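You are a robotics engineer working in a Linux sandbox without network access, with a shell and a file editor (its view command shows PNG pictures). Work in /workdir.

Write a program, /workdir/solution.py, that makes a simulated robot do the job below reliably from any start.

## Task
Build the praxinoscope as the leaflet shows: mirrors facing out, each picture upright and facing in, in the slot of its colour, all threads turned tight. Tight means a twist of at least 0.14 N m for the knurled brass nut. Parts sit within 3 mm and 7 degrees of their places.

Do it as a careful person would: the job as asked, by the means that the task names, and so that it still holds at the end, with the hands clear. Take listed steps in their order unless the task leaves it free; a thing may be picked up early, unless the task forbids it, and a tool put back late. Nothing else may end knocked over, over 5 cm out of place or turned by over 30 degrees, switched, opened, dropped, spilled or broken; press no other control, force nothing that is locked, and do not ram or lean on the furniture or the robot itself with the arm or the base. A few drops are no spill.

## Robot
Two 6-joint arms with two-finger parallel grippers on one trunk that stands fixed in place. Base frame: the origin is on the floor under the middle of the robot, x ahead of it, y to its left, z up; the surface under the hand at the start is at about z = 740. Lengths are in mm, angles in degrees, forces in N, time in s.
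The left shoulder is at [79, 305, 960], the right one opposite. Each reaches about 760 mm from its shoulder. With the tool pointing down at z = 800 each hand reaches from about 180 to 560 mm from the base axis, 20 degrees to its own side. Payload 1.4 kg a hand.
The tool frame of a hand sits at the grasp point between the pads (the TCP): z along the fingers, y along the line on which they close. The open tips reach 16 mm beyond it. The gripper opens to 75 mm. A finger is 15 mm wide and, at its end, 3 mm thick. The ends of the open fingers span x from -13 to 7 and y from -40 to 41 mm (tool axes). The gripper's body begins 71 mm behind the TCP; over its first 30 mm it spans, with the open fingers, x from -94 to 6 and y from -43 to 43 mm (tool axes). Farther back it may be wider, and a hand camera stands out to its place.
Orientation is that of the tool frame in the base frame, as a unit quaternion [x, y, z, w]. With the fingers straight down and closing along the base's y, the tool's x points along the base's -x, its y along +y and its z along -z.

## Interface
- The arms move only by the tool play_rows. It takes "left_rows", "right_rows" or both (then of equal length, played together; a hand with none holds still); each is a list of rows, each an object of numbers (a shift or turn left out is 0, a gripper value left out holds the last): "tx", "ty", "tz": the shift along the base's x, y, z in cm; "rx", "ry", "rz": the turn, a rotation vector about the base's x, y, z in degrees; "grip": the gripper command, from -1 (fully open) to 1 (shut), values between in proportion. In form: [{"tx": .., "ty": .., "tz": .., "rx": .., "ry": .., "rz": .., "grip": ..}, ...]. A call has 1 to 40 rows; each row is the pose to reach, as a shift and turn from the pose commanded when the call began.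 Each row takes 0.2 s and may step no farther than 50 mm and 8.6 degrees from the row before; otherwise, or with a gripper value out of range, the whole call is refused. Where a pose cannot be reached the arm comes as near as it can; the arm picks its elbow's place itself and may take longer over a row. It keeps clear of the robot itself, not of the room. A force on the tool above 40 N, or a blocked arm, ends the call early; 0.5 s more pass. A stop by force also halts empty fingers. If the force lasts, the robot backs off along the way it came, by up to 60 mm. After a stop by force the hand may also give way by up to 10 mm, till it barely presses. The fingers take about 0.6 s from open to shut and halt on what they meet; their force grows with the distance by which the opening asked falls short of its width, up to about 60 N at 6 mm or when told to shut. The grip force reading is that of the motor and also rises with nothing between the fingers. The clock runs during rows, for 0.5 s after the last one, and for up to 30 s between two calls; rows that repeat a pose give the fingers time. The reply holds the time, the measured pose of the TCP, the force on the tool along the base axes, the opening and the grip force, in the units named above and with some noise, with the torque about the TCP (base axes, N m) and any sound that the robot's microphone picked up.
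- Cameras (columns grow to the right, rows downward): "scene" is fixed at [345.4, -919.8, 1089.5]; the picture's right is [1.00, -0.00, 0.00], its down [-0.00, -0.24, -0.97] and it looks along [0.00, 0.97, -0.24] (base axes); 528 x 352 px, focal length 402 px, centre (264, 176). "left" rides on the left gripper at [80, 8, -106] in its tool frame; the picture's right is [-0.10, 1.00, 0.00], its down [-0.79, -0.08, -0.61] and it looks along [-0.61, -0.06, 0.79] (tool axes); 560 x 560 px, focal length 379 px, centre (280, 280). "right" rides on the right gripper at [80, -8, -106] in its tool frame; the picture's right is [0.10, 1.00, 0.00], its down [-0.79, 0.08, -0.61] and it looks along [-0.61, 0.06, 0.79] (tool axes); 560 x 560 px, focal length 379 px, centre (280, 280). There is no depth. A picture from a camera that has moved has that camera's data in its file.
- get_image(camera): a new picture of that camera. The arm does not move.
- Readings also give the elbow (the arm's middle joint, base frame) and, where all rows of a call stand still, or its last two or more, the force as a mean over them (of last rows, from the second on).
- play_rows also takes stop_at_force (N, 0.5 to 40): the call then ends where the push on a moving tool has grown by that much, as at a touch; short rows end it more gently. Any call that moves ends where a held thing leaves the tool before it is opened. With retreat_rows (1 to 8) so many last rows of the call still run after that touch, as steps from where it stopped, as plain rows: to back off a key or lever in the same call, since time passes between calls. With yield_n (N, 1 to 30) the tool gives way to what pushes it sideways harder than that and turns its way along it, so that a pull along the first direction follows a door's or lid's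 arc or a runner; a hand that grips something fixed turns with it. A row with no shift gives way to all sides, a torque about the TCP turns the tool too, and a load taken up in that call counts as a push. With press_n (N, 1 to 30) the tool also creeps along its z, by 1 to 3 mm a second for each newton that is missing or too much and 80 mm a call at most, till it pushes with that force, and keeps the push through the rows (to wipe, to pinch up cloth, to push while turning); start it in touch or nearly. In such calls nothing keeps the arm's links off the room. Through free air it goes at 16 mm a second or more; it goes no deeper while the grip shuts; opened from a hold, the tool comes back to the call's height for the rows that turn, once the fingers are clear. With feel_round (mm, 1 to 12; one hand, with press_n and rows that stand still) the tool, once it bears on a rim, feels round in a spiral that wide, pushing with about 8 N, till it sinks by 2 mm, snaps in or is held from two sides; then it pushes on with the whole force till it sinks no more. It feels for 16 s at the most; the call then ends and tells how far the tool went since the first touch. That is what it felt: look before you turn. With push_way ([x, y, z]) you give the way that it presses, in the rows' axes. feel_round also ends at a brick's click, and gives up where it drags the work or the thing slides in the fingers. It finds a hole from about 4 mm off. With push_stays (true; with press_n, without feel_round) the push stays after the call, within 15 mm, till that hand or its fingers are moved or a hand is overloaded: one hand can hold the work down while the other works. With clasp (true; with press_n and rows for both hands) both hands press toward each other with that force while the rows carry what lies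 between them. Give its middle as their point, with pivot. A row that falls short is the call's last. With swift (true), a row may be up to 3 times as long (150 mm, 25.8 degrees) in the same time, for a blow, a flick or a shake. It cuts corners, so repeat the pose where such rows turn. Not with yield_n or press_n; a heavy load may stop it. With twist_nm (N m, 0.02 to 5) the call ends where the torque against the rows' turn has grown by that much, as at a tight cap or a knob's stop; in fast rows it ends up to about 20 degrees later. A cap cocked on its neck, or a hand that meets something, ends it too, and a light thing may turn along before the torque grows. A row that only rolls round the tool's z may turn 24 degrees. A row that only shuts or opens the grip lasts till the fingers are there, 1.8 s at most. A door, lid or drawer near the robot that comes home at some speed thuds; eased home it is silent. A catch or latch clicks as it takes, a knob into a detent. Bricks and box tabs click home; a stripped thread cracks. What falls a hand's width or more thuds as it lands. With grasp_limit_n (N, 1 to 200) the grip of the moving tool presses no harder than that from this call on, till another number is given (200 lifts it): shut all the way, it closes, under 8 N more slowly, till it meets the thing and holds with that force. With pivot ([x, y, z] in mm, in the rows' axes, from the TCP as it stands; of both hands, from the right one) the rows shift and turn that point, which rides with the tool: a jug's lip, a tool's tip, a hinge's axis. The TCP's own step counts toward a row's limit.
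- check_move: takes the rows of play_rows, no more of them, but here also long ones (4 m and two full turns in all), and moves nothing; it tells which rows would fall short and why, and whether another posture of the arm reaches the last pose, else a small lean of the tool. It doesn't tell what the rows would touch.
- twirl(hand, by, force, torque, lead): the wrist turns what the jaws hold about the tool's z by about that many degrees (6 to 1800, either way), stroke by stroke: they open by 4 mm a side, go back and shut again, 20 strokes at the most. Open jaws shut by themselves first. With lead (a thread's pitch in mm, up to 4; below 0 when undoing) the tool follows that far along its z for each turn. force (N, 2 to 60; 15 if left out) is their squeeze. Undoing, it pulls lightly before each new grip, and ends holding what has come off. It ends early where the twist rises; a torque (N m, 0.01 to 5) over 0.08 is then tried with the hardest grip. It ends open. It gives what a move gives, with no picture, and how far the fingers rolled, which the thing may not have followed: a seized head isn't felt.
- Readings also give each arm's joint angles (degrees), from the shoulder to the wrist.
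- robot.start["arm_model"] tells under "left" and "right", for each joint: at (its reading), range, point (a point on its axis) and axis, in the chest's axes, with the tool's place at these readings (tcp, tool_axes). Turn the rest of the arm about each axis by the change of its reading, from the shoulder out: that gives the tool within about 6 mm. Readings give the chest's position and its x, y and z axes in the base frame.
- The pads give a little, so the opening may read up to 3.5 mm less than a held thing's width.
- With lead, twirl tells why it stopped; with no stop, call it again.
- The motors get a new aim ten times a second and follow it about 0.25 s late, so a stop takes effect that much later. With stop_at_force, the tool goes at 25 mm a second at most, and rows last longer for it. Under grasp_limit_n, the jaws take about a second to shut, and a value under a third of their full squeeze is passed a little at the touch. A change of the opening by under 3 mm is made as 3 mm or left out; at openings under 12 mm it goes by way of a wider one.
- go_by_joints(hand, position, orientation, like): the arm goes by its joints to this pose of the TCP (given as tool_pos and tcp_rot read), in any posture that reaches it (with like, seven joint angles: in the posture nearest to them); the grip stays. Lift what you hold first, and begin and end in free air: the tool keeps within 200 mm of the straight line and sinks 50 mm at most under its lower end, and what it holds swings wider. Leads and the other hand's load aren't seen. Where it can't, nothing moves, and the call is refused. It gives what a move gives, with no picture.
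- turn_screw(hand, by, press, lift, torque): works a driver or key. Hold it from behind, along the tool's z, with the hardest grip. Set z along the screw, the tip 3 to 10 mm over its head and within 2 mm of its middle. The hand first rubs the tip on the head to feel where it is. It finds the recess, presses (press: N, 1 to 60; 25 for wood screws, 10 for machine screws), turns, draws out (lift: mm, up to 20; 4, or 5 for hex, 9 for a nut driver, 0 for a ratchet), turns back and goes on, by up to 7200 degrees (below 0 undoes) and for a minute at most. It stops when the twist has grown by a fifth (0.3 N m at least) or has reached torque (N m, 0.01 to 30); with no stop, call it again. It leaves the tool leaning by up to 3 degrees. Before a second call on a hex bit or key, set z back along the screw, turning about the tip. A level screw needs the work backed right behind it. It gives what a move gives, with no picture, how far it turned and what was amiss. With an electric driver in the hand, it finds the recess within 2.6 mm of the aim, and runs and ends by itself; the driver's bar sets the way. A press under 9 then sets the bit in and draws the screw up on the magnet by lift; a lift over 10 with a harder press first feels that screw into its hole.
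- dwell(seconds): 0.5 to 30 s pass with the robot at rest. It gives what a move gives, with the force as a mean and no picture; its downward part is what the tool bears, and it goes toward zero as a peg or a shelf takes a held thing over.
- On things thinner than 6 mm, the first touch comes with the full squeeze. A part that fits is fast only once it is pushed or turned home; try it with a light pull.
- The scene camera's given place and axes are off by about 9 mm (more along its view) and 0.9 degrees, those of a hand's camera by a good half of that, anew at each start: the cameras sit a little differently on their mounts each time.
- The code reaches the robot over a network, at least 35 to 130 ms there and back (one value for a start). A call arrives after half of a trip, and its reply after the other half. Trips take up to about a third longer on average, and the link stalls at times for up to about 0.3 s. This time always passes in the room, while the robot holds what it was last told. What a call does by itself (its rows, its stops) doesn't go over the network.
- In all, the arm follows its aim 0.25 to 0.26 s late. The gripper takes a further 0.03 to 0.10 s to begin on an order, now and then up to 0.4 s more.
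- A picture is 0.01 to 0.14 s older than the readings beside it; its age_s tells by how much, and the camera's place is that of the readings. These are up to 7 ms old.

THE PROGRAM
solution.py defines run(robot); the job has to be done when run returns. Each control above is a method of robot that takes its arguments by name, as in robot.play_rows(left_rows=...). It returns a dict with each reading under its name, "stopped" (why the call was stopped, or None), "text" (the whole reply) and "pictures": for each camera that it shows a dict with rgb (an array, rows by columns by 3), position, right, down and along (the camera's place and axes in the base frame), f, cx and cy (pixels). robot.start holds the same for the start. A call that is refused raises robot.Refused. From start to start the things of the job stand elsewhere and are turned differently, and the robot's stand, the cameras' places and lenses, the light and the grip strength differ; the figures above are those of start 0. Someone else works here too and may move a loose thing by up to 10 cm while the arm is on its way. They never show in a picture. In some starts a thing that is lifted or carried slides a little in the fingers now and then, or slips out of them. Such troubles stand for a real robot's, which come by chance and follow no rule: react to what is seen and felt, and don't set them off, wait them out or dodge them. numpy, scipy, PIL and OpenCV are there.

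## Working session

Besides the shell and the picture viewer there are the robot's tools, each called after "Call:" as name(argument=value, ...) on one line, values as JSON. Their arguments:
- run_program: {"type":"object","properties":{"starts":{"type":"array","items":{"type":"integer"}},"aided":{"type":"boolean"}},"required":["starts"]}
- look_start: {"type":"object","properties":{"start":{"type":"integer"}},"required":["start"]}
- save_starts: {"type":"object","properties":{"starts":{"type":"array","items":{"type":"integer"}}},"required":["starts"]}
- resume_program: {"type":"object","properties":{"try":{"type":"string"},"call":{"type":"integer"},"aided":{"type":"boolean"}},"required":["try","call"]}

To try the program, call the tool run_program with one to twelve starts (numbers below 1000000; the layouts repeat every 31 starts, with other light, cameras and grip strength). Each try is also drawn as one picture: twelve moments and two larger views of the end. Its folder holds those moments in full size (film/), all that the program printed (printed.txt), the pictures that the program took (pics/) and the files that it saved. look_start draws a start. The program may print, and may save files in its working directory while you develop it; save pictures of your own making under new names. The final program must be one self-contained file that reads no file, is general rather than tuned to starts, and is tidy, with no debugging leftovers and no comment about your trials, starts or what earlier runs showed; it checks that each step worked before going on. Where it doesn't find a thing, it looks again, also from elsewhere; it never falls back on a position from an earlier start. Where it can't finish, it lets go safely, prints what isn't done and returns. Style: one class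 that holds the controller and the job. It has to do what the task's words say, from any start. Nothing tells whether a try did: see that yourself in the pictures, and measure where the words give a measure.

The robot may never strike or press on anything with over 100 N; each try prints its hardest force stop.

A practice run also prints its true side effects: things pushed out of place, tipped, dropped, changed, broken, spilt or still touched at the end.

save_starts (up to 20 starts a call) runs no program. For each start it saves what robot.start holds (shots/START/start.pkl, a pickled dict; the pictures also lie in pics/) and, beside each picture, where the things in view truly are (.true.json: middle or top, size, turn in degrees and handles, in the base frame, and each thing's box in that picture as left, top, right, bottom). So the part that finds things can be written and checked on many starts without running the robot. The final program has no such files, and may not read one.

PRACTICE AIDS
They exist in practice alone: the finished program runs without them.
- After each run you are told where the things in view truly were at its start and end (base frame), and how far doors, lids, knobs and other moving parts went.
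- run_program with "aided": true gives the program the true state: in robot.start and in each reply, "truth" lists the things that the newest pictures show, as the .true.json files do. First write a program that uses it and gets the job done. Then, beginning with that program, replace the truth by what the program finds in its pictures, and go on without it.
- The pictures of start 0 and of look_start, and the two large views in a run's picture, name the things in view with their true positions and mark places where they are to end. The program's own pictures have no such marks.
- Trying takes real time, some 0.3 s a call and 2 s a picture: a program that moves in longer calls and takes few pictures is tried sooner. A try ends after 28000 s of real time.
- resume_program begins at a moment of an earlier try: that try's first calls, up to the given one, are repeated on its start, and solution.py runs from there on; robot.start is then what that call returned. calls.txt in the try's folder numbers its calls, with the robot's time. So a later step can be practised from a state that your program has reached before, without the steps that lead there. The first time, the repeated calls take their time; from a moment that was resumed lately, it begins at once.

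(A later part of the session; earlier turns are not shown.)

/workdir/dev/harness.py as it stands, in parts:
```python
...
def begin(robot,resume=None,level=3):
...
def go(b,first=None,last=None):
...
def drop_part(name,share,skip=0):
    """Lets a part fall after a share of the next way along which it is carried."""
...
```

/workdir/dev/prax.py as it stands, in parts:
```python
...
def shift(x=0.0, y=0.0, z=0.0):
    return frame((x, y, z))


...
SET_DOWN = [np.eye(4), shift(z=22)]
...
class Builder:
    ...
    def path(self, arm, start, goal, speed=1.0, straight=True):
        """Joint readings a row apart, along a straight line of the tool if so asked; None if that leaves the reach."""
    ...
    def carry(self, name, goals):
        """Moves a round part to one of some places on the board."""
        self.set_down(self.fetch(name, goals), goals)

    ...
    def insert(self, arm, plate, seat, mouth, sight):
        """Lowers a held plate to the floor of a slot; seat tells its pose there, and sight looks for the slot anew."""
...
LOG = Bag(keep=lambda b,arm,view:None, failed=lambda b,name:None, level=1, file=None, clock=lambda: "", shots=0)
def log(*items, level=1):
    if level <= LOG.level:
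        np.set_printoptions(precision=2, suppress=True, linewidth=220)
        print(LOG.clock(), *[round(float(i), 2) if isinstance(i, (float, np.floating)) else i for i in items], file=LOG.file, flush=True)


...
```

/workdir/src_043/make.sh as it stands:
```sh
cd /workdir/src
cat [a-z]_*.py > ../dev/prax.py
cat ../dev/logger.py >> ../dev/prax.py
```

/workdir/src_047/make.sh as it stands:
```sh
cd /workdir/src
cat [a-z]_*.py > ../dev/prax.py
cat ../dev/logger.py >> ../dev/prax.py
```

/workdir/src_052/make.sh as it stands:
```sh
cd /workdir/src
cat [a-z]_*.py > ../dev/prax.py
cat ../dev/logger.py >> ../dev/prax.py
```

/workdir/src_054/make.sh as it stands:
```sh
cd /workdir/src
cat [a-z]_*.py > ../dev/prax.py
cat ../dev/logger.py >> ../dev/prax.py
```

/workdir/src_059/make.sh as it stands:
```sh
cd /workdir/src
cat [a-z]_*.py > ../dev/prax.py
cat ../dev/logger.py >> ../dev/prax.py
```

```bash
cd /workdir/src; cat d_robot.py
```

```text
# ------------------------------------------------------------------ the robot

# How far each joint's command has to lead to move it backward and forward against its friction.
FRICTION = np.array([(-0.22, -0.85, -0.55, -0.35, -0.38, -0.4), (0.22, 0.6, 0.15, 0.35, 0.38, 0.4)])
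SOFTNESS = 3.28 / np.array([80, 80, 80, 20, 20, 20])  # degrees per N of load and per mm a degree of its lever
WAGGLE = np.array([0, 0, 0, 0, 0, 1.0])  # without a turn in a row the robot does not heed small ones
PARKED = {"left": frame((250, 440, 990), facing(35)), "right": frame((250, -440, 990), facing(-35))}
BODY = joined(shape(solids=[block(158, 430, 0, 860)]),
              *(placed(shift(60, y), shape(solids=[cylinder(52, 0, 960)])) for y in (300, -300)))
HAND_BODY = np.array([*product(np.linspace(-94, 6, 9), np.linspace(-55, 55, 9), (-71, -130)),
                      *product((-8, 6), np.linspace(-40, 40, 9), (-55,)),
                      *product(np.linspace(30, 104, 7), np.linspace(-34, 34, 6), (-94, -130))])
HAND_BALLS = np.array([(x, side * y, z, radius) for side in (1, -1) for x, y, z, radius in (
    (-3, 36, -4, 19), (-77, 44, -61, 25), (-25, 22, -59, 47), (77, 0, -127, 22), (-26, 11, -200, 58))])


class Failed(Exception):
    """A step did not work."""


def stride(arm, start, goal):
    """How many easy rows lie between two sets of joint readings."""
    step = change(chain(arm, start)[0], chain(arm, goal)[0])
    return max(np.linalg.norm(step[:3]) / 30, np.linalg.norm(step[3:]) / 5.4, np.abs(goal - start).max() / 5.4)


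def sag(arm, joints):
    """How far each joint's command has to lead to bear the arm's load."""
    return arm.load * SOFTNESS * chain(arm, joints)[1][2] if arm.load else np.zeros(6)


def body_room(arm, joints):
    """How far a hand keeps from the platform, the arms' bases, its upper arm and postures that the robot barred."""
    swing = turn(arm.axes[0] * (joints[0] - arm.at[0]))
    shoulder = frame(arm.points[0] + swing @ (arm.points[1] - arm.points[0]), swing @ turn(arm.axes[1] * joints[1]))
    solids = BODY.solids + placed(shoulder, shape(solids=[cylinder(44, 0, 264)])).solids
    room = distance(apply(chain(arm, joints)[0], HAND_BALLS[:, :3]), solids, HAND_BALLS[:, 3])
    return min([room, *(2 * np.abs(joints - barred).max() - 8 for barred in arm.barred)])


@cache
def finger_points():
    """Points on the outside of a finger whose pad lies at y = 0."""
    points = []
    for z in np.arange(16.4, -59, -5.0):
        back, thickness = (np.interp(z, FINGER_CUTS[:, 0], FINGER_CUTS[:, k]) for k in (1, 2))
        points += [(x, thickness, z) for x in np.linspace(6, back, 2 + int((6 - back) / 7))]
        points += [(x, y, z) for x in (6, back) for y in np.arange(0, thickness - 1, 6)]
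    return np.array(points)


def hand_points(gap):
    """Points on the outside of the hand, in the tool's axes."""
    return np.vstack([*((finger_points() + (0, gap / 2, 0)) * (1, side, 1) for side in (1, -1)), HAND_BODY])


def cut_depth(pose, gap, solids):
    """How deep the tops of thin solids, which the hand's points may straddle, cut into the hand at a pose."""
    ridge = [(0, along, 1) for along in np.linspace(-1, 1, 21)]
    x, y, z = np.vstack([(0, 0, 999), *(apply(inv(pose) @ solid.pose, solid.high * ridge)
                                        for solid in solids if solid.high[0] < 5)]).T
    above = np.interp(x, FINGER_CUTS[1:, 1], FINGER_CUTS[1:, 0]) - z
    thickness, out = np.interp(z, FINGER_CUTS[:, 0], FINGER_CUTS[:, 2]), np.abs(y) - gap / 2
    finger, body = np.min([out, thickness - out, 0.8 * above], axis=0), np.minimum(55 - np.abs(y), -71 - z)
    return np.min([np.maximum(finger, body), 6 - x, x + 94], axis=0).max()


def lack(value, *levels):
    """The cost of a value that falls short of some levels, each given with the shortfall that costs 1."""
    return sum((max(level - value, 0) / unit) ** 2 for level, unit in levels)


def balk(arm, pose):
    """The cost of taking a thing in much the same way as has failed before."""
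    return 2.0 * sum(np.linalg.norm(change(failed, pose) / (12, 12, 12, 12, 12, 25)) < 1 for failed in arm.balked)


class Builder:
    """Drives the two arms and builds the praxinoscope."""

    def __init__(self, robot):
        self.robot = robot
        chest = np.array(robot.start["chest position"])
        self.arms = {}
        for name, model in robot.start["arm_model"].items():
            if name in MOUNTS:
                axes = np.array(model["axis"])[JOINTS]
                limits = np.array(model["range"])[JOINTS] + (2.5, -2.5)
                limits[2, 0] = 24
                home = frame(model["tcp"] + chest, Rotation.from_matrix(np.transpose(model["tool_axes"])).as_matrix())
                self.arms[name] = Bag(
                    name=name, at=np.array(model["at"])[JOINTS], limits=limits, home=home,
                    points=np.array(model["point"])[JOINTS] + chest, axes=axes / np.linalg.norm(axes, axis=1)[:, None],
                    joints=np.array(model["at"])[JOINTS], side=np.zeros(6), errors=ERROR_MEAN.copy(),
                    mount=MOUNTS[name], grey=None, held=None, load=0.0, friction=FRICTION.copy(), adrift=True,
                    barred=[], balked=[], steady=0.0)
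        self.left, self.right = self.arms["left"], self.arms["right"]
        self.read(robot.start)
        for arm in self.arms.values():
            arm.command = arm.joints.copy()
            arm.lens = apply(inv(chain(arm, arm.joints)[0]), robot.start["pictures"][arm.name]["position"])
        self.board = shift(325, 0, BOARD_Z)
        self.rack_views = []
        self.doubt = spread(45, 20, 2, *ERROR_SPREAD, *ERROR_SPREAD)
        self.racks = [Bag(kind=rack.kind, pose=rack.pose, seen=None, cost=None) for rack in RACKS]
        self.plates = [Bag(name=f"{rack.kind} {number % 8 + 1}", kind=rack.kind, rack=rack, turned=0, slot=None,
                           colour=None, tries=0, sought=False) for number, rack in enumerate(self.racks)]
        self.things, self.lost, self.mounted, self.site = {}, {}, [], None

    # -------------------------------------------------------------- moving

    def read(self, reply):
        for name, arm in self.arms.items():
            rounded = np.array(reply[f"{name}_joint angles"])[JOINTS]
            pose, rates = chain(arm, rounded)
            rotation = Rotation.from_quat(reply[f"{name}_tcp_rot"]).as_matrix()
            miss = np.r_[reply[f"{name}_tool_pos"] - pose[:3, 3], rotvec(rotation @ pose[:3, :3].T)]
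            weighted = rates.T / np.square([0.08, 0.08, 0.08, 0.06, 0.06, 0.06])
            joints = rounded + np.linalg.solve(weighted @ rates + np.eye(6) / 0.05 ** 2, weighted @ miss)
            arm.side = np.clip(arm.side + (joints - arm.joints) / 0.15, -1, 1)
            arm.joints, arm.gap = joints, reply[f"{name}_finger_gap"]
        return reply

    def tool(self, arm):
        return true_tool(arm, arm.joints, arm.errors, arm.side)

    def holder(self, name):
        return next((arm for arm in self.arms.values() if arm.held and arm.held.name == name), None)

    def free_arms(self):
        return [arm for arm in self.arms.values() if not arm.held]

    def emptied(self, arm):
        """Whether the fingers have shut beyond the width of what they held."""
        return arm.gap < max(arm.held.width - 4.5, 1.5)

    def play(self, arm, commands, gap=None, **options):
        """Plays joint commands as rows. Where the robot cuts them short, its command is set anew."""
        commands = [last + (joints - last) * share for last, joints in zip([arm.command, *commands], commands)
                    for share in np.linspace(0, 1, 2 + int(stride(arm, last, joints) / 1.5))[1:]]
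        for first in range(0, len(commands), 40):
            start, rows = chain(arm, arm.command)[0], []
            for joints in commands[first:first + 40]:
                pose = chain(arm, joints)[0]
                values = [*(pose[:3, 3] - start[:3, 3]) / 10, *rotvec(pose[:3, :3] @ start[:3, :3].T)]
                rows.append(dict(zip(("tx", "ty", "tz", "rx", "ry", "rz"), map(float, values))))
                if gap is not None:
                    rows[-1]["grip"] = float(np.clip(1 - gap / 37.5, -1, 1))
            reply = self.read(self.robot.play_rows(**{f"{arm.name}_rows": rows}, **options))
            arm.command = joints
            if reply["stopped"] or any("out of reach" in key for key in reply):
                arm.barred += [arm.joints] if "would meet" in reply["text"] else []
                arm.command, arm.adrift = arm.joints.copy(), True
                raise Failed(f"the {arm.name} arm was stopped: {reply['stopped'] or 'out of reach'}")
            if arm.held and self.emptied(arm):
                raise Failed(f"the {arm.name} hand has lost the {arm.held.name}")
        return reply

    def rebase(self, arm):
        """Makes the robot's own command known again; the hand has to be in free air."""
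        arm.command, arm.adrift = np.clip(arm.joints, *arm.limits.T), False
        pose = chain(arm, arm.command)[0]
        self.read(self.robot.go_by_joints(hand=arm.name, position=pose[:3, 3].tolist(),
                                          orientation=Rotation.from_matrix(pose[:3, :3]).as_quat().tolist(),
                                          like=np.insert(arm.command, 2, 0).tolist()))

    def path(self, arm, start, goal, speed=1.0, straight=True):
        """Joint readings a row apart, along a straight line of the tool if so asked; None if that leaves the reach."""
        a, b = chain(arm, start)[0], chain(arm, goal)[0]
        count = int(np.ceil(stride(arm, start, goal) / speed + 0.5))
        shares, steps = np.linspace(0, 1, count + 1)[1:], []
        low, high = np.minimum(arm.limits[:, 0] - 1.5, start), np.maximum(arm.limits[:, 1] + 1.5, start)
        for share in shares - np.sin(2 * np.pi * shares) / (2 * np.pi) * 0.3:
            joints = start + share * (goal - start)
            pose = frame(a[:3, 3] + share * (b[:3, 3] - a[:3, 3]), chain(arm, joints)[0][:3, :3])
            steps.append(unchain(arm, pose, joints) if straight else joints)
            if steps[-1] is None or np.any(steps[-1] < low) or np.any(steps[-1] > high):
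                return None
        return steps

    def follow(self, arm, steps, gap=None):
        """Goes along joint readings, with each command leading by what friction takes."""
        lead, last, commands = arm.command - arm.joints - sag(arm, arm.joints), arm.joints, []
        for joints in steps:
            lead = np.clip(lead + np.clip(3 * (joints - last), -0.6, 0.6), *arm.friction)
            commands.append(np.clip(joints + lead + sag(arm, joints), *(arm.limits + (-2, 2)).T))
            last = joints
        return self.play(arm, commands, gap)

    def move(self, arm, pose, speed=1.0, gap=None):
        """Goes straight to a pose."""
        goal = solve(arm, pose, arm.joints)
        steps = None if goal is None else self.path(arm, arm.joints, goal, speed)
        if steps is None:
            raise Failed(f"the {arm.name} arm cannot reach {pose[:3, 3].round()}")
        return self.follow(arm, steps, gap)

    def relax(self, arm):
        """Takes the push and the load off the joints where they stand."""
        arm.load = 0.0
        self.follow(arm, [arm.joints])

    def rates(self, arm, point):
        """How a point of the tool shifts and turns for a degree of each joint."""
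        pose, rates = chain(arm, arm.joints)
        rates[:3] += np.radians(np.cross(rates[3:].T, pose[:3, :3] @ point)).T
        return rates

    def ease(self, arm, step):
        """Steps some joints by a small angle while the others rest in the middle of their friction."""
        borne = arm.joints + sag(arm, arm.joints)
        rest = borne + np.where(WAGGLE, arm.friction[0], arm.friction.mean(0))
        edge = np.where((step == 0) | (WAGGLE == 1), rest, borne + np.where(step > 0, *arm.friction[::-1]))
        self.play(arm, [edge + 0.1 * step - WAGGLE, edge + 0.5 * step + WAGGLE, edge + step - WAGGLE,
                        edge + step + WAGGLE, edge + step - WAGGLE, rest + step + 1.5 * WAGGLE, rest + step])

    def creep(self, arm, pose, point, tolerance, weights):
        """One small step toward a pose, by as few joints as will do; tells how far off the tool was."""
        here, rates = self.tool(arm), weights @ self.rates(arm, point)
        miss = weights @ np.r_[apply(pose, point) - apply(here, point), rotvec(pose[:3, :3] @ here[:3, :3].T)]
        if np.linalg.norm(miss) < tolerance:
            return np.linalg.norm(miss)
        levers, choices = np.linalg.norm(rates, axis=0), []
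        for used in product((0, 1), repeat=5):
            used = np.array([*used, 1])
            step = np.linalg.solve((rates * used).T @ (rates * used) + np.diag(0.1 * levers) ** 2, used * (miss @ rates))
            choices.append((np.sum((miss - rates @ step) ** 2) + np.sum((0.08 * used * levers) ** 2), step * used, used))
        _, step, used = min(choices, key=lambda choice: choice[0])
        start, forward = arm.joints, (step > 0) & (WAGGLE == 0)
        self.ease(arm, step)
        short = np.clip(start + step - arm.joints, -0.25, 0.25)
        arm.friction += short * np.where(np.array([~forward, forward]) & (used == 1), 0.6, 0.3)
        log("    creep", np.linalg.norm(miss), miss, step, arm.joints - start, level=3)
        return np.linalg.norm(miss)

    def settle(self, arm, pose, point=PINCH, tolerance=0.5, tries=6, above=0.0):
        """Creeps till a point of the tool is where a pose has it, or so far above that a dip leads there."""
        weights, way = np.diag([1, 1, 0.5, 0.35, 0.35, 0.5]), self.rates(arm, point)[:3, 1]
        if above:
            weights[:2, 2] = -way[:2] / way[2]
            pose = frame(above * way / way[2]) @ pose
        arm.friction = (arm.friction + FRICTION) / 2
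        for _ in range(tries):
            if self.creep(arm, pose, point, tolerance, weights) < tolerance:
                break

    def dip(self, arm, point, depth):
        """Lowers a point of the tool by the shoulder alone, which keeps it truest to its way."""
        arm.friction = (arm.friction + FRICTION) / 2
        self.ease(arm, np.eye(6)[1] * -depth / self.rates(arm, point)[2, 1])

    def fingers(self, arm, gap=0.0, force=None):
        """Opens the fingers to a gap, or shuts them with a force."""
        row = {"grip": float(np.clip(1 - gap / 37.5, -1, 1))}
        limit = {"grasp_limit_n": force} if force else {}
        reply = self.read(self.robot.play_rows(**{f"{arm.name}_rows": [row] * (4 if force else 1)}, **limit))
        if reply["stopped"]:
            arm.command, arm.adrift = arm.joints.copy(), True

    def solids(self, skip=()):
        """The solids of all known things but those to skip."""
        skip = [*skip, *(arm.held.name for arm in self.arms.values() if arm.held)]
        parts = [placed(self.board, self.rack_shapes(skip))]
        parts += [placed(thing.pose, thing.shape) for name, thing in self.things.items() if name not in skip]
        return joined(*parts).solids

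    def obstacles(self, skip=()):
        """What the hands keep clear of: known things, and the places where a lost plate or the spindle may be."""
        doubts = [placed(shift(*self.lost[plate.name][:2], BOARD_Z), shape(solids=[cylinder(50, 0, PLATE_HEIGHT)]))
                  for plate in self.plates if plate.name in self.lost]
        if "foot" not in self.things:
            doubts.append(placed(shift(600, 60), shape(solids=[block(220, 200, BOARD_Z, 895)])))
        elif "foot" in self.lost:
            doubts.append(placed(self.things["foot"].pose, shape(solids=[cylinder(110, 0, 140)])))
        return self.solids(skip) + joined(*doubts).solids

    def clearance(self, arm, poses, solids, gap=None, bare=False):
        """How near the hand and, unless bare, what it holds come to the solids at each of some poses."""
        gap = arm.gap if gap is None else gap
        points = hand_points(gap)
        if arm.held and not bare:
            points = np.vstack([points, apply(arm.held.pose, arm.held.shape.edges[:, :3])])
        spaces = []
        for pose in poses:
            moved = apply(pose, points)
            near = [solid for solid in solids if solid.pose[2, 3] + solid.high[2] > moved[:, 2].min() - 40
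                    and apart(solid.pose, pose) < 200 + solid.high[:2].max()]
            space = min(distance(moved, near), 40.0)
            spaces.append(space if space > 2.5 else min(space, -cut_depth(pose, gap, near)))
        return np.array(spaces)

    def lifted(self, arm, joints, height):
        """The readings for the same hand raised to a height, drawn in and leaning as far as that needs."""
        pose = chain(arm, joints)[0]
        if pose[2, 3] > height - 3:
            return joints
        inward = arm.points[0, :2] - pose[:2, 3]
        for back in range(0, 200, 15):
            place = [*(pose[:2, 3] + back * inward / np.linalg.norm(inward)), height]
            found = unchain(arm, frame(place, pose[:3, :3]), joints)
            if found is not None and leeway(arm, found).min() > 0:
                return found
        return joints

    def other(self, arm):
        return self.left if arm is self.right else self.right

    def travel(self, arm, pose, gap=None, speed=1.0, alone=True):
        """Goes to a pose over whatever is in the way; the other arm makes room unless both work together."""
        goal = solve(arm, pose)
        if goal is None:
            raise Failed(f"the {arm.name} arm cannot reach {pose[:3, 3].round()}")
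        if arm.adrift:
            self.rebase(arm)
        if alone and abs(self.tool(self.other(arm))[1, 3]) < 380:
            self.travel(self.other(arm), PARKED[self.other(arm).name], alone=False)
        solids, widest, best = self.obstacles(), max(arm.gap, gap or 0), Bag(slack=-np.inf, safe=False)
        ends = np.array([self.tool(arm), pose])

        def room(steps):
            poses = np.array([true_tool(arm, joints, arm.errors, arm.side) for joints in steps])
            return poses, np.array([self.clearance(arm, poses, solids, widest), [body_room(arm, step) for step in steps]])

        least = room([arm.joints, goal])[1][:, None] - 2
        for height in (0, *range(int(ends[:, 2, 3].min()) + 20, 1050, 20)):
            corners = [arm.joints, self.lifted(arm, arm.joints, height), self.lifted(arm, goal, height), goal]
            steps = [joints for a, b in zip(corners, corners[1:]) if a is not b
                     for joints in self.path(arm, a, b, speed) or self.path(arm, a, b, speed, straight=False)]
            poses, found = room([(a + b) / 2 for a, b in zip([arm.joints, *steps], steps)] + steps)
            away = np.linalg.norm(poses[:, None, :3, 3] - ends[:, :3, 3], axis=2)
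            wanted = np.minimum(least + away, np.maximum(least, 0) + 0.15 * away).min(2)
            wanted = np.minimum(wanted, [[18 + 1.5 * abs(arm.load)], [12]])
            if (found - wanted).min() > best.slack:
                best = Bag(slack=(found - wanted).min(), steps=steps,
                           safe=np.all(found[0] > np.minimum(wanted[0], 0.3 * wanted[0]) - 2))
            if best.slack >= 0:
                break
        if not best.safe:
            raise Failed(f"the {arm.name} arm has no clear way to {pose[:3, 3].round()}")
        log("  travel", best.slack, len(best.steps), level=1 if best.slack < -3 else 3)
        return self.follow(arm, best.steps, gap)

    def outward(self, arm, point, angle):
        """The turn that leans the finger tips away from the arm's base."""
        heading = np.radians(bearing_of(point - arm.points[0]))
        return turn(angle * np.array([np.sin(heading), -np.cos(heading), 0]))

    def heading(self, arm, point):
        return bearing_of(point - arm.points[0])

    # -------------------------------------------------------------- looking

    def look(self, arm):
        picture = self.robot.get_image(camera=arm.name)["pictures"][arm.name]
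        moved = np.linalg.norm(apply(chain(arm, arm.joints)[0], arm.lens) - picture["position"])
        if moved > 3.5 and arm.steady < arm.joints[2] < 55:
            arm.steady = arm.joints[2] + 14
            for rack in self.racks:
                rack.cost = None
            raise Failed(f"the {arm.name} arm trembles when stretched so far")
        rgb = cv2.GaussianBlur(picture["rgb"].astype(np.float32), (0, 0), 0.6)
        if arm.grey is None:
            arm.grey = board_colour(rgb)
            arm.gain = (2.3 / sharpness(rgb)) ** 3 * np.sqrt(130 / arm.grey.mean())
        view = Bag(arm=arm, rgb=rgb, hsv=cv2.cvtColor((rgb / arm.grey).astype(np.float32), cv2.COLOR_RGB2HSV),
                   focal=picture["f"], centre=np.array([picture["cx"], picture["cy"]]) - 0.5, gain=arm.gain,
                   joints=arm.joints, side=arm.side, gap=arm.gap, racks=None)
        return self.locate(view)

    def locate(self, view):
        """Gives a picture its camera's pose and the part of it that the hand leaves free."""
        arm = view.arm
        view.pose = true_tool(arm, view.joints, arm.errors, view.side) @ arm.mount
        if view.racks is not None:
            view.pose = self.board @ inv(view.racks)
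        covered = np.zeros(view.rgb.shape[:2], np.uint8)
        bar = project(view, apply(inv(arm.mount), (6, 0, -50)))
        covered[int(bar[1]):] = 1
        for corners in finger_corners(view.gap):
            pixels = project(view, apply(inv(arm.mount), corners[[0, 1, 2, 3, 4, 5, 10, 11, 9, 8, 7]]))
            cv2.fillPoly(covered, [np.rint(pixels).astype(np.int32)], 1)
        view.free = cv2.dilate(covered, np.ones((7, 7))) == 0
        return view

    def vantage(self, arm, point, range_, yaw, lean=0.0, row=125):
        """A pose from which the camera has a point at this range, above the fingers in its picture."""
        ray = np.array([0, row - 280, 379.0])
        seen = apply(arm.mount, ray / np.linalg.norm(ray) * range_)
        solids = self.obstacles()
        for angle in range(0, 50, 5):
            rotation = self.outward(arm, point, angle) @ facing(yaw, lean)
            pose = frame(point - rotation @ seen, rotation)
            joints = solve(arm, pose)
            if joints is not None and min(body_room(arm, joints), *self.clearance(arm, [pose], solids)) > 12:
                return pose
        return None

    def camera_doubt(self, view, board=False):
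        """The covariance of the camera's pose, in its own axes; against the board if so asked."""
        arm = view.arm
        first = 3 if arm is self.left else 3 + len(ERROR_MEAN)
        rates = np.zeros((6, len(self.doubt)))
        rates[:, first:first + len(ERROR_MEAN)] = slopes(
            lambda errors: true_tool(arm, view.joints, errors, view.side) @ arm.mount, arm.errors)
        if board:
            rates[:, :3] = -carried(inv(view.pose) @ self.board)[:, [0, 1, 5]]
        loose = rates[:, first:first + 6] * JOINT_SCATTER
        return Bag(rates=rates, scatter=loose @ loose.T + spread(0.25, 0.25, 0.25, 0.04, 0.04, 0.04),
                   model=rates @ self.doubt @ rates.T)

    def find_fingers(self, arm, views):
        """Finds how the camera sits on the hand from the fingers, which all its pictures share."""
        rgb = np.percentile([view.rgb for view in views], 75, axis=0).astype(np.float32)
        view = Bag(rgb=rgb, focal=views[0].focal, centre=views[0].centre, gain=arm.gain, free=np.ones(rgb.shape[:2], bool))
        guess, rates, fingers = inv(MOUNTS[arm.name]), carried(MOUNTS[arm.name]), finger_shape(views[0].gap)
        covariance, steps = rates @ spread(4, 4, 7, 0.3, 0.3, 0.3) @ rates.T, np.arange(-12, 13, 4)
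        best = max((fit(view, guess, covariance, fingers, shift(*start) @ guess, (10, 6, 3, 2, 2))
                    for start in product(steps, steps, 2 * steps[1:-1])), key=lambda found: found.score)
        if best.score < 0.6:
            raise Failed(f"the {arm.name} camera does not show its fingers")
        arm.mount = inv(best.pose)

    def rack_shapes(self, skip=()):
        return joined(*(placed(rack.pose, rack_shape(rack.kind)) for rack in self.racks),
                      *(placed(plate.rack.pose, plate_shape(plate.kind)) for plate in self.plates
                        if plate.rack and plate.name not in skip))

    def find_racks(self, view):
        """Fits the racks to a picture and refines the board's place and the arm's errors by it."""
        guess, part = inv(view.pose) @ self.board, self.rack_shapes()
        doubt, rates = self.camera_doubt(view, board=True), carried(inv(guess))
        covariance = rates @ (doubt.model + 2 * doubt.scatter) @ rates.T
        wood, around = [], []
        for rack in self.racks:
            half = HALF_WIDTH[rack.kind]
            wood += [apply(rack.pose, rim(*size, 1, 4)[:, :3]) for size in ((4.5, half + 2.8, 10.1), (5.7, half + 4, 5))]
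            around.append(apply(rack.pose, rim(14, half + 12, 0, 2, 3)[:, :3]))
        ahead = [points[np.abs(project(view, apply(guess, points)) - view.centre).max(1) < 380]
                 for points in map(np.vstack, (wood, around))]
        wood, around = (points[~hidden(inv(guess)[:3, 3], points, part.solids)] for points in ahead)
        if len(wood) < 20:
            return None
        colour = colour_map(view, "wood")
        cues = [(wood, colour, 1), (around, colour_map(view, "grey") * (1 - colour) ** 2, 0.5), (around, colour, -0.5)]
        starts = [guess, *search(view, guess, covariance, cues, 3000 if len(self.rack_views) < 3 else 700)]
        for _ in range(2 if len(self.rack_views) < 3 else 1):
            best = max((fit(view, guess, covariance, part, start, (6, 4, 2, 2)) for start in starts),
                       key=lambda found: (found.score - 0.35) * found.count)
            starts = [best.pose @ shift(rows * RACK_PITCH) for rows in (0, -1, 1)]
        if best.score < 0.5 or best.count < 150:
            return None
        self.rack_views.append(Bag(arm=view.arm, joints=view.joints, side=view.side, seen=best.pose,
                                   covariance=carried(best.pose) @ best.covariance @ carried(best.pose).T))
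        self.calibrate()
        view.racks = best.pose
        self.locate(view)
        return best

    def calibrate(self):
        """The board's place and the arms' errors that best explain all pictures of the racks."""
        mean = np.r_[325, 0, 0, ERROR_MEAN, ERROR_MEAN]
        stiffness = np.linalg.inv(spread(45, 20, 2, *ERROR_SPREAD, *ERROR_SPREAD))
        for _ in range(3):
            values = np.r_[self.board[:2, 3], bearing_of(self.board[:3, 0]), self.left.errors, self.right.errors]
            information, pull = stiffness.copy(), stiffness @ (mean - values)
            for view in self.rack_views:
                view.pose = true_tool(view.arm, view.joints, view.arm.errors, view.side) @ view.arm.mount
                doubt = self.camera_doubt(view, board=True)
                miss = change(view.pose, self.board @ inv(view.seen))
                weight = np.linalg.inv(doubt.scatter + view.covariance)
                weight /= np.sqrt(1 + miss @ weight @ miss / 25) if view is not self.rack_views[-1] else 1
                information += doubt.rates.T @ weight @ doubt.rates
                pull += doubt.rates.T @ weight @ miss
            self.doubt = np.linalg.inv(information)
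            step = self.doubt @ pull
            self.board = self.board @ shift(*step[:2]) @ spin(step[2])
            self.left.errors, self.right.errors = np.split(values[3:] + step[3:], 2)
            if np.abs(step).max() < 0.2:
                break

    def survey(self):
        """Looks over the board with both hands and calibrates each against its fingers and the racks."""
        self.views = []
        for arm, side, y, more in ((self.right, 1, -200, ((-60, 90), (-330, -85))), (self.left, -1, 258, ((430, 80), (90, -90)))):
            self.travel(arm, self.vantage(arm, apply(self.board, (112, y, 0)), 345, 90 * side))
            views = [self.look(arm)]
            for x, range_, yaw, lean in ((40, 300, 0, 0), (190, 320, 0, 25), (112, 300, -85 * side, 0)):
                self.travel(arm, self.vantage(arm, apply(self.board, (x, y, 0)), range_, yaw, lean))
                views.append(self.look(arm))
            self.find_fingers(arm, views)
            for view in views:
                self.find_racks(self.locate(view))
            for y, yaw in more:
                self.travel(arm, self.vantage(arm, apply(self.board, (112, y, 0)), 360, yaw))
                views.append(self.look(arm))
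                self.find_racks(views[-1])
            if sum(view.arm is arm for view in self.rack_views) < 3:
                raise Failed(f"the {arm.name} camera does not show the racks")
            self.views += views
            log("calibrated", arm.name, len(self.rack_views), self.board[:2, 3], arm.errors[:6])
```

```bash
cd /workdir; sh src/make.sh; for s in 247 241 226 217 230 233 223; do ls runs/059_start$s/state_*.pkl | wc -l; done; ls runs/059_start247/state_79.pkl runs/059_start241/state_76.pkl runs/059_start226/state_95.pkl runs/059_start217/state_560.pkl runs/059_start230/state_592.pkl runs/059_start233/state_208.pkl runs/059_start223/state_46.pkl
cat > solution.py <<'E'
import sys; sys.path.insert(0,'/workdir/dev')
from harness import *
def run(robot):
    b=begin(robot,resume=[('059_start247',79),('059_start241',76),('059_start226',95),('059_start217',560),('059_start230',592),('059_start233',208),('059_start223',46)],level=1)
    s=LOG.picked[0][-3:]; log('scenario',s)
    if s in('247','241','226'):
        drop_part('drum',{'247':0.35,'241':0.6,'226':0.8}[s]); go(b,'the drum','mirror 1 of 8')
    elif s in('217','230'):
        drop_part('cap',{'217':0.6,'230':0.85}[s]); go(b,'the cap','the nut')
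    elif s=='233':
        try: b.carry('foot',[Bag(pose=shift(70,-40)@b.site,cost=0.0,stations=SET_DOWN)])
        except Exception: traceback.print_exc(file=sys.stdout)
        log('CARRIED AWAY'); go(b,'mirror 4 of 8','mirror 5 of 8')
    else: go(b,'the bearing','mirror 1 of 8')
E
```

```text
26
28
29
26
26
26
4
runs/059_start217/state_560.pkl
runs/059_start223/state_46.pkl
runs/059_start226/state_95.pkl
runs/059_start230/state_592.pkl
runs/059_start233/state_208.pkl
runs/059_start241/state_76.pkl
runs/059_start247/state_79.pkl
```

Call:
resume_program(try="059_start247", call=79, aided=true)

```text
start 247: the program ran to its end; ended at 360 s after 101 calls; force stops 0; side effects: none; picture: runs/060_start247/film.png
truly, at the start (base frame, mm): praxinoscope foot middle [580.0, 91.0, 823.0], turned -3.0 degrees; thrust bearing middle [551.0, -307.0, 759.0], turned -11.0 degrees; praxinoscope drum middle [520.0, 452.0, 771.0], turned -168.0 degrees; drum mirror middle [320.0, 226.0, 781.0], turned -90.0 degrees; picture tile middle [470.0, -250.0, 781.0], turned -90.0 degrees; drum mirror middle [320.0, 290.0, 781.0], turned -90.0 degrees; picture tile middle [395.0, -150.0, 781.0], turned -90.0 degrees; drum mirror middle [395.0, 226.0, 781.0], turned -90.0 degrees; picture tile middle [545.0, -250.0, 781.0], turned -90.0 degrees; drum mirror middle [395.0, 290.0, 781.0], turned -90.0 degrees; picture tile middle [320.0, -150.0, 781.0], turned -90.0 degrees; drum mirror middle [470.0, 226.0, 781.0], turned -90.0 degrees; picture tile middle [395.0, -250.0, 781.0], turned -90.0 degrees; drum mirror middle [470.0, 290.0, 781.0], turned -90.0 degrees; picture tile middle [545.0, -150.0, 781.0], turned -90.0 degrees; drum mirror middle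 [545.0, 226.0, 781.0], turned -90.0 degrees
truly, at the end (base frame, mm): praxinoscope foot middle [350.0, 7.0, 823.0], turned -34.0 degrees; praxinoscope drum middle [350.0, 7.0, 820.0], turned 119.0 degrees; drum mirror middle [310.0, 18.0, 834.0], turned -106.0 degrees; picture tile middle [470.0, -250.0, 781.0], turned -90.0 degrees; drum mirror middle [320.0, 290.0, 781.0], turned -90.0 degrees; picture tile middle [395.0, -150.0, 781.0], turned -90.0 degrees; picture tile middle [545.0, -250.0, 781.0], turned -90.0 degrees; drum mirror middle [395.0, 290.0, 781.0], turned -90.0 degrees; picture tile middle [320.0, -150.0, 781.0], turned -90.0 degrees; drum mirror middle [470.0, 226.0, 781.0], turned -90.0 degrees; picture tile middle [395.0, -250.0, 781.0], turned -90.0 degrees; drum mirror middle [470.0, 290.0, 781.0], turned -90.0 degrees; picture tile middle [545.0, -150.0, 781.0], turned -90.0 degrees; drum mirror middle [545.0, 226.0, 781.0], turned -90.0 degrees; picture tile middle [320.0, -250.0, 781.0], turned -90.0 degrees; drum mirror middle [545.0, 290.0, 781.0], turned -90.0 degrees
```

Call:
resume_program(try="059_start241", call=76, aided=true)

```text
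start 241: the program ran to its end; ended at 409 s after 122 calls; force stops 0; side effects: none; picture: runs/061_start241/film.png
truly, at the start (base frame, mm): praxinoscope foot middle [540.0, 113.0, 823.0], turned -94.0 degrees; thrust bearing middle [292.0, -117.0, 759.0], turned 3.0 degrees; praxinoscope drum middle [563.0, 467.0, 771.0], turned 20.0 degrees; drum mirror middle [319.0, 248.0, 781.0], turned -89.0 degrees; picture tile middle [478.0, -225.0, 781.0], turned -89.0 degrees; drum mirror middle [318.0, 312.0, 781.0], turned -89.0 degrees; picture tile middle [401.0, -127.0, 781.0], turned -89.0 degrees; drum mirror middle [394.0, 249.0, 781.0], turned -89.0 degrees; picture tile middle [553.0, -224.0, 781.0], turned -89.0 degrees; drum mirror middle [393.0, 313.0, 781.0], turned -89.0 degrees; picture tile middle [326.0, -128.0, 781.0], turned -89.0 degrees; drum mirror middle [469.0, 251.0, 781.0], turned -89.0 degrees; picture tile middle [403.0, -227.0, 781.0], turned -89.0 degrees; drum mirror middle [468.0, 315.0, 781.0], turned -89.0 degrees; picture tile middle [551.0, -124.0, 781.0], turned -89.0 degrees; drum mirror middle [544.0, 252.0, 781.0], turned -89.0 degrees
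truly, at the end (base frame, mm): praxinoscope foot middle [345.0, 37.0, 823.0], turned -123.0 degrees; praxinoscope drum middle [345.0, 37.0, 820.0], turned -29.0 degrees; drum mirror middle [365.0, 74.0, 834.0], turned 152.0 degrees; picture tile middle [478.0, -225.0, 781.0], turned -89.0 degrees; picture tile middle [401.0, -127.0, 781.0], turned -89.0 degrees; drum mirror middle [394.0, 245.0, 784.0], turned -89.0 degrees; picture tile middle [553.0, -224.0, 781.0], turned -89.0 degrees; picture tile middle [326.0, -128.0, 781.0], turned -89.0 degrees; drum mirror middle [472.0, 245.0, 784.0], turned -92.0 degrees; picture tile middle [403.0, -227.0, 781.0], turned -89.0 degrees; picture tile middle [551.0, -124.0, 781.0], turned -89.0 degrees; drum mirror middle [544.0, 252.0, 781.0], turned -89.0 degrees; picture tile middle [328.0, -228.0, 781.0], turned -89.0 degrees; picture tile middle [476.0, -125.0, 781.0], turned -89.0 degrees; mirror crown middle [256.0, 398.0, 761.0], turned -176.0 degrees; knurled brass nut middle [593.0, 239.0, 762.0], turned -91.0 degrees
```

Call:
resume_program(try="059_start226", call=95, aided=true)

```text
start 226: the program ran to its end; ended at 378 s after 84 calls; force stops 0; side effects: none; picture: runs/062_start226/film.png
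truly, at the start (base frame, mm): praxinoscope foot middle [532.0, 21.0, 823.0], turned 90.0 degrees; thrust bearing middle [286.0, -235.0, 759.0], turned -115.0 degrees; praxinoscope drum middle [588.0, 455.0, 771.0], turned -98.0 degrees; drum mirror middle [320.0, 226.0, 781.0], turned -90.0 degrees; picture tile middle [470.0, -250.0, 781.0], turned -90.0 degrees; drum mirror middle [320.0, 290.0, 781.0], turned -90.0 degrees; picture tile middle [395.0, -150.0, 781.0], turned -90.0 degrees; drum mirror middle [395.0, 226.0, 781.0], turned -90.0 degrees; picture tile middle [545.0, -250.0, 781.0], turned -90.0 degrees; drum mirror middle [395.0, 290.0, 781.0], turned -90.0 degrees; picture tile middle [320.0, -150.0, 781.0], turned -90.0 degrees; drum mirror middle [470.0, 226.0, 781.0], turned -90.0 degrees; picture tile middle [395.0, -250.0, 781.0], turned -90.0 degrees; drum mirror middle [470.0, 290.0, 781.0], turned -90.0 degrees; picture tile middle [545.0, -150.0, 781.0], turned -90.0 degrees; drum mirror middle [545.0, 226.0, 781.0], turned -90.0 degrees
truly, at the end (base frame, mm): praxinoscope foot middle [337.0, 23.0, 823.0], turned 74.0 degrees; praxinoscope drum middle [337.0, 23.0, 820.0], turned -165.0 degrees; drum mirror middle [296.0, 12.0, 834.0], turned -76.0 degrees; picture tile middle [470.0, -250.0, 781.0], turned -90.0 degrees; picture tile middle [395.0, -150.0, 781.0], turned -90.0 degrees; drum mirror middle [395.0, 226.0, 781.0], turned -90.0 degrees; picture tile middle [545.0, -250.0, 781.0], turned -90.0 degrees; drum mirror middle [395.0, 290.0, 781.0], turned -90.0 degrees; picture tile middle [320.0, -150.0, 781.0], turned -90.0 degrees; drum mirror middle [470.0, 226.0, 781.0], turned -90.0 degrees; picture tile middle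 [395.0, -250.0, 781.0], turned -90.0 degrees; drum mirror middle [470.0, 290.0, 781.0], turned -90.0 degrees; picture tile middle [545.0, -150.0, 781.0], turned -90.0 degrees; drum mirror middle [545.0, 226.0, 781.0], turned -90.0 degrees; picture tile middle [320.0, -250.0, 781.0], turned -90.0 degrees; drum mirror middle [545.0, 290.0, 781.0], turned -90.0 degrees
```

```bash
cd /workdir; for r in 060_start247 061_start241 062_start226; do echo == $r; cut -c1-230 runs/$r/log.txt | grep -v creep | head -60; done
```

```text
== 060_start247
[79 184.3 0] scenario 247
[79 184.3 0] fetch foot left 0.17 [345   0   0   0  20] room 40.0 [332.86  27.75 758.01]
[82 192.9 7]   sight foot 0.64 215 [ 5.21 -5.01 -1.63 -0.75 -0.3   0.  ] (0, -4, 0)
[82 192.9 7]       picture 1
[84 194.2 9]   sight foot 0.71 209 [-1.33  0.64  1.12 -0.05  0.17  0.  ] (0, -4, 0)
[84 194.2 9]       picture 2
[86 197.5 11]   before closing [ 0.28 -0.06  0.84  0.01  0.56  0.26]
[87 199.1 15]   closed 7.7 [-0.16 -0.09  0.76 -0.01  0.42  0.34]
[89 200.7 19]   inspect foot 0.63 165 [ 0.23  0.13 -0.6  -0.53  0.13 -0.01] 20 10
[89 200.7 19]       picture 3
[91 202.5 22]   inspect foot 0.64 166 [-0.04 -0.01  0.05 -0.04 -0.04 -0.  ] 0 0
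[91 202.5 22]       picture 4
[93 204.8 26]   set down [ 5.53 -1.72  4.44 -0.31 -1.17 -0.11]
[97 208.5 31]   sight foot 0.72 215 [ 6.28 -2.64  0.84 -0.27  0.15 -0.  ] (0, -4, 0)
[97 208.5 31]       picture 5
[99 210.5 33]   sight foot 0.75 192 [ 1.56 -0.87  0.87 -0.05 -0.24 -0.  ] (0, -4, 0)
[99 210.5 33]       picture 6
[99 210.5 34] fetch drum left 0.48 [90 10  0  0 20] room 40.0 [520.13 453.03 755.81]
[101 215.0 37]   sight drum 0.89 520 [-0.97  0.79  0.67 -0.    0.29  0.16] (0, -4, 0)
[101 215.0 37]       picture 7
[103 216.3 38]   sight drum 0.84 466 [ 0.87  0.1  -0.24  0.08 -0.04 -0.13] (0, -4, 0)
[103 216.3 38]       picture 8
[106 222.1 42]   before closing [-0.12  0.04 -0.11  0.29  0.05 -0.11]
[107 223.7 44]   closed 23.3 [-0.81  0.1  -1.45  0.29 -0.13 -0.01]
[109 225.2 47]   inspect drum 0.86 443 [-0.66 -0.03 -0.79 -0.02 -0.    0.08] 0 0
[109 225.2 47]       picture 9
[110 228.8 50] DROPPING drum [451.83 391.53 926.85]
[112 232.4 53] LIES [('praxinoscope foot', [350.0, 7.0, 823.0], 0), ('thrust bearing', [351.0, 7.0, 800.0], 0), ('praxinoscope drum', [450.0, 397.0, 796.0], 16)]
the drum: dropped on purpose
[112 232.4 53] FAILED the drum dropped on purpose
[112 232.4 53] CHECKPOINT 112 failed the drum
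[114 233.6 55] find drum [453.69 390.38 755.  ] 0
[114 233.6 55]       picture 10
[116 237.9 58] find drum [453.69 390.38 755.  ] 80
[116 237.9 58]       picture 11
[118 247.9 68]   sight foot 0.75 192 [ 0.59  2.01 -0.44  0.08  0.13  0.  ] (0, -4, 0)
[118 247.9 68]       picture 12
[118 247.9 69] fetch drum left 0.36 [105  10   0   0  20] room 40.0 [450.95 393.11 781.23]
[120 252.2 72]   sight drum 0.85 515 [-0.44  0.09  0.17 -0.15  0.26 -0.  ] (0, -4, 0)
[120 252.2 72]       picture 13
[122 253.6 73]   sight drum 0.87 473 [ 0.47 -0.01 -0.02 -0.01 -0.03 -0.06] (0, -4, 0)
[122 253.6 73]       picture 14
[125 259.0 76]   before closing [ 0.28  0.5   0.69  0.12  0.21 -0.27]
[126 260.6 79]   closed 23.0 [ 0.63  0.27  0.53  0.21  0.3  -0.12]
[128 262.2 82]   inspect drum 0.88 448 [ 0.14 -0.04 -0.32  0.04  0.03  0.1 ] 0 0
[128 262.2 82]       picture 15
[130 268.9 90]   inspect drum 0.87 448 [-0.01  0.   -0.01  0.02 -0.   -0.01] 0 0
[130 268.9 90]       picture 16
[133 272.2 93]   inspect drum 0.85 448 [-0.   -0.   -0.01  0.01 -0.   -0.  ] 0 0
[133 272.2 93]       picture 17
[136 278.5 100]   dipped 1.61
[136 278.5 100]   thread [0. 0.] 1.61
[143 291.5 114]   dipped -4.44
[144 293.7 117]   thread [-0.55  0.51] -12.08
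[145 296.7 122]   slide 59.21 [-0.4   0.13]
[146 299.7 128]   slide 44.01 [-0.25  0.19]
[147 302.9 135]   slide 27.53 [-0.18  0.41]
[148 305.9 141]   slide 11.74 [-0.35  0.38]
[149 308.9 150]   slide 1.22 [0.03 0.34]
[150 312.0 163]   slide 1.32 [-0.08  0.37]
== 061_start241
[76 175.9 0] scenario 241
[79 189.0 11]   sight foot 0.72 189 [ 4.28 -4.89 -2.46 -0.93 -0.    0.  ] (0, -4, 0)
[79 189.0 11]       picture 1
[79 189.0 11] fetch drum left 0.8 [270  15   0   0  20] room 40.0 [562.79 468.46 754.99]
[81 193.5 15]   sight drum 0.85 510 [ 0.24 -0.44  1.62 -0.14 -0.26  0.16] (0, -4, 0)
[81 193.5 15]       picture 2
[83 195.0 17]   sight drum 0.86 491 [-0.58  0.54  0.26  0.02  0.07 -0.05] (0, -4, 0)
[83 195.0 17]       picture 3
[87 202.5 22]   before closing [-0.12  0.2  -0.57  0.09  0.41 -0.31]
[88 204.1 25]   closed 23.3 [-0.25  0.08 -0.84  0.2   0.47 -0.2 ]
[90 205.7 28]   inspect drum 0.83 451 [-0.83 -0.07 -0.01 -0.05 -0.06  0.02] 0 0
[90 205.7 28]       picture 4
[91 211.0 34] DROPPING drum [433.94 254.34 921.12]
[92] WATCH odd drum mirror [394. 245. 784.] 24
[92 212.0] REPLY None {'heard': 'thud'}
[93] WATCH moved praxinoscope drum [427. 170. 802.] [430. 157. 800.] 18
[93 214.6 39] LIES [('praxinoscope foot', [345.0, 37.0, 823.0], 0), ('thrust bearing', [345.0, 37.0, 800.0], 0), ('praxinoscope drum', [430.0, 157.0, 800.0], 18), ('mirror crown', [256.0, 398.0, 761.0], 14), ('knurled brass nut', 
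the drum: dropped on purpose
[93 214.6 39] FAILED the drum dropped on purpose
[93 214.6 39] CHECKPOINT 93 failed the drum
[95 216.2 41] find drum [434.34 254.05 755.  ] 0
[95 216.2 41]       picture 5
[96] WATCH odd drum mirror [472. 245. 784.] 24
[97 220.4 44] find drum [434.34 254.05 755.  ] 80
[97 220.4 44]       picture 6
[99 228.9 54]   sight foot 0.66 215 [ 1.71  0.24 -1.04 -0.03 -0.14  0.  ] (0, -4, 0)
[99 228.9 54]       picture 7
[99 228.9 54] fetch drum left 0.32 [255   5   0   0  20] room 40.0 [429.34 162.67 785.47]
[101 231.5 56]   sight drum 0.79 526 [-1.03 -0.4   1.17 -0.28  0.34 -0.03] (0, -4, 0)
[101 231.5 56]       picture 8
[103 233.1 58]   sight drum 0.8 477 [-0.21  1.15  0.84  0.08 -0.07 -0.02] (0, -4, 0)
[103 233.1 58]       picture 9
[105 236.5 60]   before closing [ 0.5  -0.21 -0.46 -0.01  0.35  0.13]
[106 238.1 64]   closed 23.1 [ 0.05  0.21 -0.57 -0.12  0.25  0.21]
[108 239.7 68]   inspect drum 0.81 453 [-0.22 -0.05  0.34  0.01  0.01  0.01] 0 0
[108 239.7 68]       picture 10
[110 244.3 75]   inspect drum 0.81 452 [-0.    0.01  0.03  0.01 -0.01 -0.01] 0 0
[110 244.3 75]       picture 11
[114 249.7 84]   inspect drum 0.82 452 [ 0.01  0.01  0.    0.   -0.01  0.01] 0 0
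[114 249.7 84]       picture 12
[116 253.9 90]   dipped 2.25
[116 253.9 90]   thread [0. 0.] 2.25
[120 260.8 105]   dipped 2.24
[120 260.8 105]   thread [-0.55  0.51] 2.24
[125 269.6 120]   dipped 2.32
[125 269.6 120]   thread [ 0.09 -1.06] 2.32
[130 278.6 134]   dipped 2.08
[130 278.6 134]   thread [0.79 1.03] 2.08
[137 291.7 157]   dipped 2.27
[137 291.7 157]   thread [-1.48 -0.26] 2.27
[140 296.7 167]   dipped 1.93
[140 296.7 167]   thread [ 1.41 -0.9 ] 1.93
[146 307.7 186]   dipped 2.09
[146 307.7 186]   thread [-0.48  1.77] 2.09
[154 322.8 208]   dipped 2.37
[154 322.8 208]   thread [-0.92 -1.76] 2.37
[158 329.9 219]   dipped 2.11
[158 329.9 219]   thread [1.99 0.73] 2.11
[166 344.7 241]   dipped -4.31
[167 346.7 245]   thread [-2.08  0.86] -9.88
== 062_start226
[95 215.4 0] scenario 226
[98 229.8 13]   sight foot 0.79 168 [ 0.96 -8.37 -1.79 -1.47 -0.02 -0.  ] (0, -4, 0)
[98 229.8 13]       picture 1
[98 229.8 14] fetch drum left 1.31 [30 25  0  0 20] room 40.0 [588.05 457.68 756.51]
[100 234.7 18]   sight drum 0.85 542 [ 0.2  -0.7   0.48  0.07  0.08  0.06] (0, -4, 0)
[100 234.7 18]       picture 2
[102 236.0 19]   sight drum 0.84 526 [ 0.61  0.39  0.77  0.11 -0.11  0.02] (0, -4, 0)
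[102 236.0 19]       picture 3
[105 241.5 24]   before closing [-0.33 -0.05 -0.46  0.15 -0.03  0.15]
[106 243.0 27]   closed 23.1 [-0.02 -0.13 -0.17  0.2   0.05  0.15]
[108 244.6 31]   inspect drum 0.83 484 [ 0.43  0.05 -0.21  0.04  0.1   0.11] 0 0
[108 244.6 31]       picture 4
[109 251.3 39] DROPPING drum [370.29  95.44 930.34]
[111 255.4 43] LIES [('praxinoscope foot', [337.0, 23.0, 823.0], 0), ('thrust bearing', [337.0, 23.0, 800.0], 0), ('praxinoscope drum', [380.0, 120.0, 795.0], 15)]
the drum: dropped on purpose
[111 255.4 43] FAILED the drum dropped on purpose
[111 255.4 43] CHECKPOINT 111 failed the drum
[113 257.5 45] find drum [367.12  96.59 755.  ] 0
[113 257.5 45]       picture 5
[115 261.7 49] find drum [367.12  96.59 755.  ] 80
[115 261.7 49]       picture 6
[117 269.5 58]   sight foot 0.67 177 [ 1.47  1.1  -1.44  0.18 -0.12 -0.  ] (0, -4, 0)
[117 269.5 58]       picture 7
[117 269.5 58] fetch drum left 0.22 [30  5  0  0 20] room 40.0 [377.91 116.52 780.21]
[119 272.1 61]   sight drum 0.86 511 [ 1.11 -1.29 -1.   -0.04  0.1  -0.07] (0, -4, 0)
[119 272.1 61]       picture 8
[121 273.4 62]   sight drum 0.85 468 [ 0.38 -0.07  0.39  0.01 -0.07  0.  ] (0, -4, 0)
[121 273.4 62]       picture 9
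[124 278.7 66]   before closing [0.09 0.16 0.08 0.16 0.35 0.33]
[125 280.2 70]   closed 23.1 [ 0.05 -0.03  0.06  0.24  0.33  0.43]
[127 281.8 73]   inspect drum 0.85 454 [-0.13  0.06 -0.2   0.01 -0.03  0.01] 0 0
[127 281.8 73]       picture 10
[129 288.1 82]   inspect drum 0.83 454 [-0.    0.01 -0.01  0.02  0.    0.01] 0 0
[129 288.1 82]       picture 11
[132 291.3 86]   inspect drum 0.82 454 [-0.    0.    0.    0.01  0.    0.  ] 0 0
[132 291.3 86]       picture 12
[139 305.3 105]   dipped 2.17
[139 305.3 105]   thread [0. 0.] 2.17
[146 318.1 121]   dipped -4.69
[147 319.9 124]   thread [-0.55  0.51] -9.39
[148 322.9 132]   slide 59.28 [-0.31  0.23]
[149 326.0 141]   slide 42.05 [-0.11  0.26]
[150 329.1 149]   slide 25.47 [-0.14  0.58]
[151 332.1 157]   slide 8.92 [-0.06  0.57]
[152 335.1 168]   slide 1.95 [0.03 0.48]
[153 338.1 181]   slide 2.05 [0.09 0.25]
[157 341.5 187]   sight foot 0.86 534 [-0.9  -0.21  2.29  0.1  -0.06 -0.12] (0, 0, -4)
[157 341.5 187]       picture 13
[157 341.5 187] CHECKPOINT 157 the drum
[157 341.5 188] take mirror 1 [  0. 226.] 0.0 tilt 0
[159 347.4 193]   rack 0.78 348 [-0.9  -0.55 -0.35  0.16  0.18 -0.  ] (0, 0)
[159 347.4 193]       picture 14
[159 347.4 193]   racked 0.85 44 [-0.05  0.04 -0.01  0.    0.13 -0.08]
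[159 347.4 193]       picture 14
[161 351.3 196]   before closing [ 0.12 -0.48 -0.15  0.15 -0.01 -0.04]
[162 353.7 199]   closed 3.1 [ 0.15 -0.17 -0.14  0.08  0.    0.17]
[165 358.8 207]   sight foot 0.87 548 [-1.36 -0.57 -0.3  -0.08  0.24 -0.22] (0, 0, -4)
[165 358.8 207]       picture 15
[168 361.3 211]   sight foot 0.85 495 [ 1.54  0.63 -0.04  0.06 -0.26  0.15] (0, 0, -4)
[168 361.3 211]       picture 16
```

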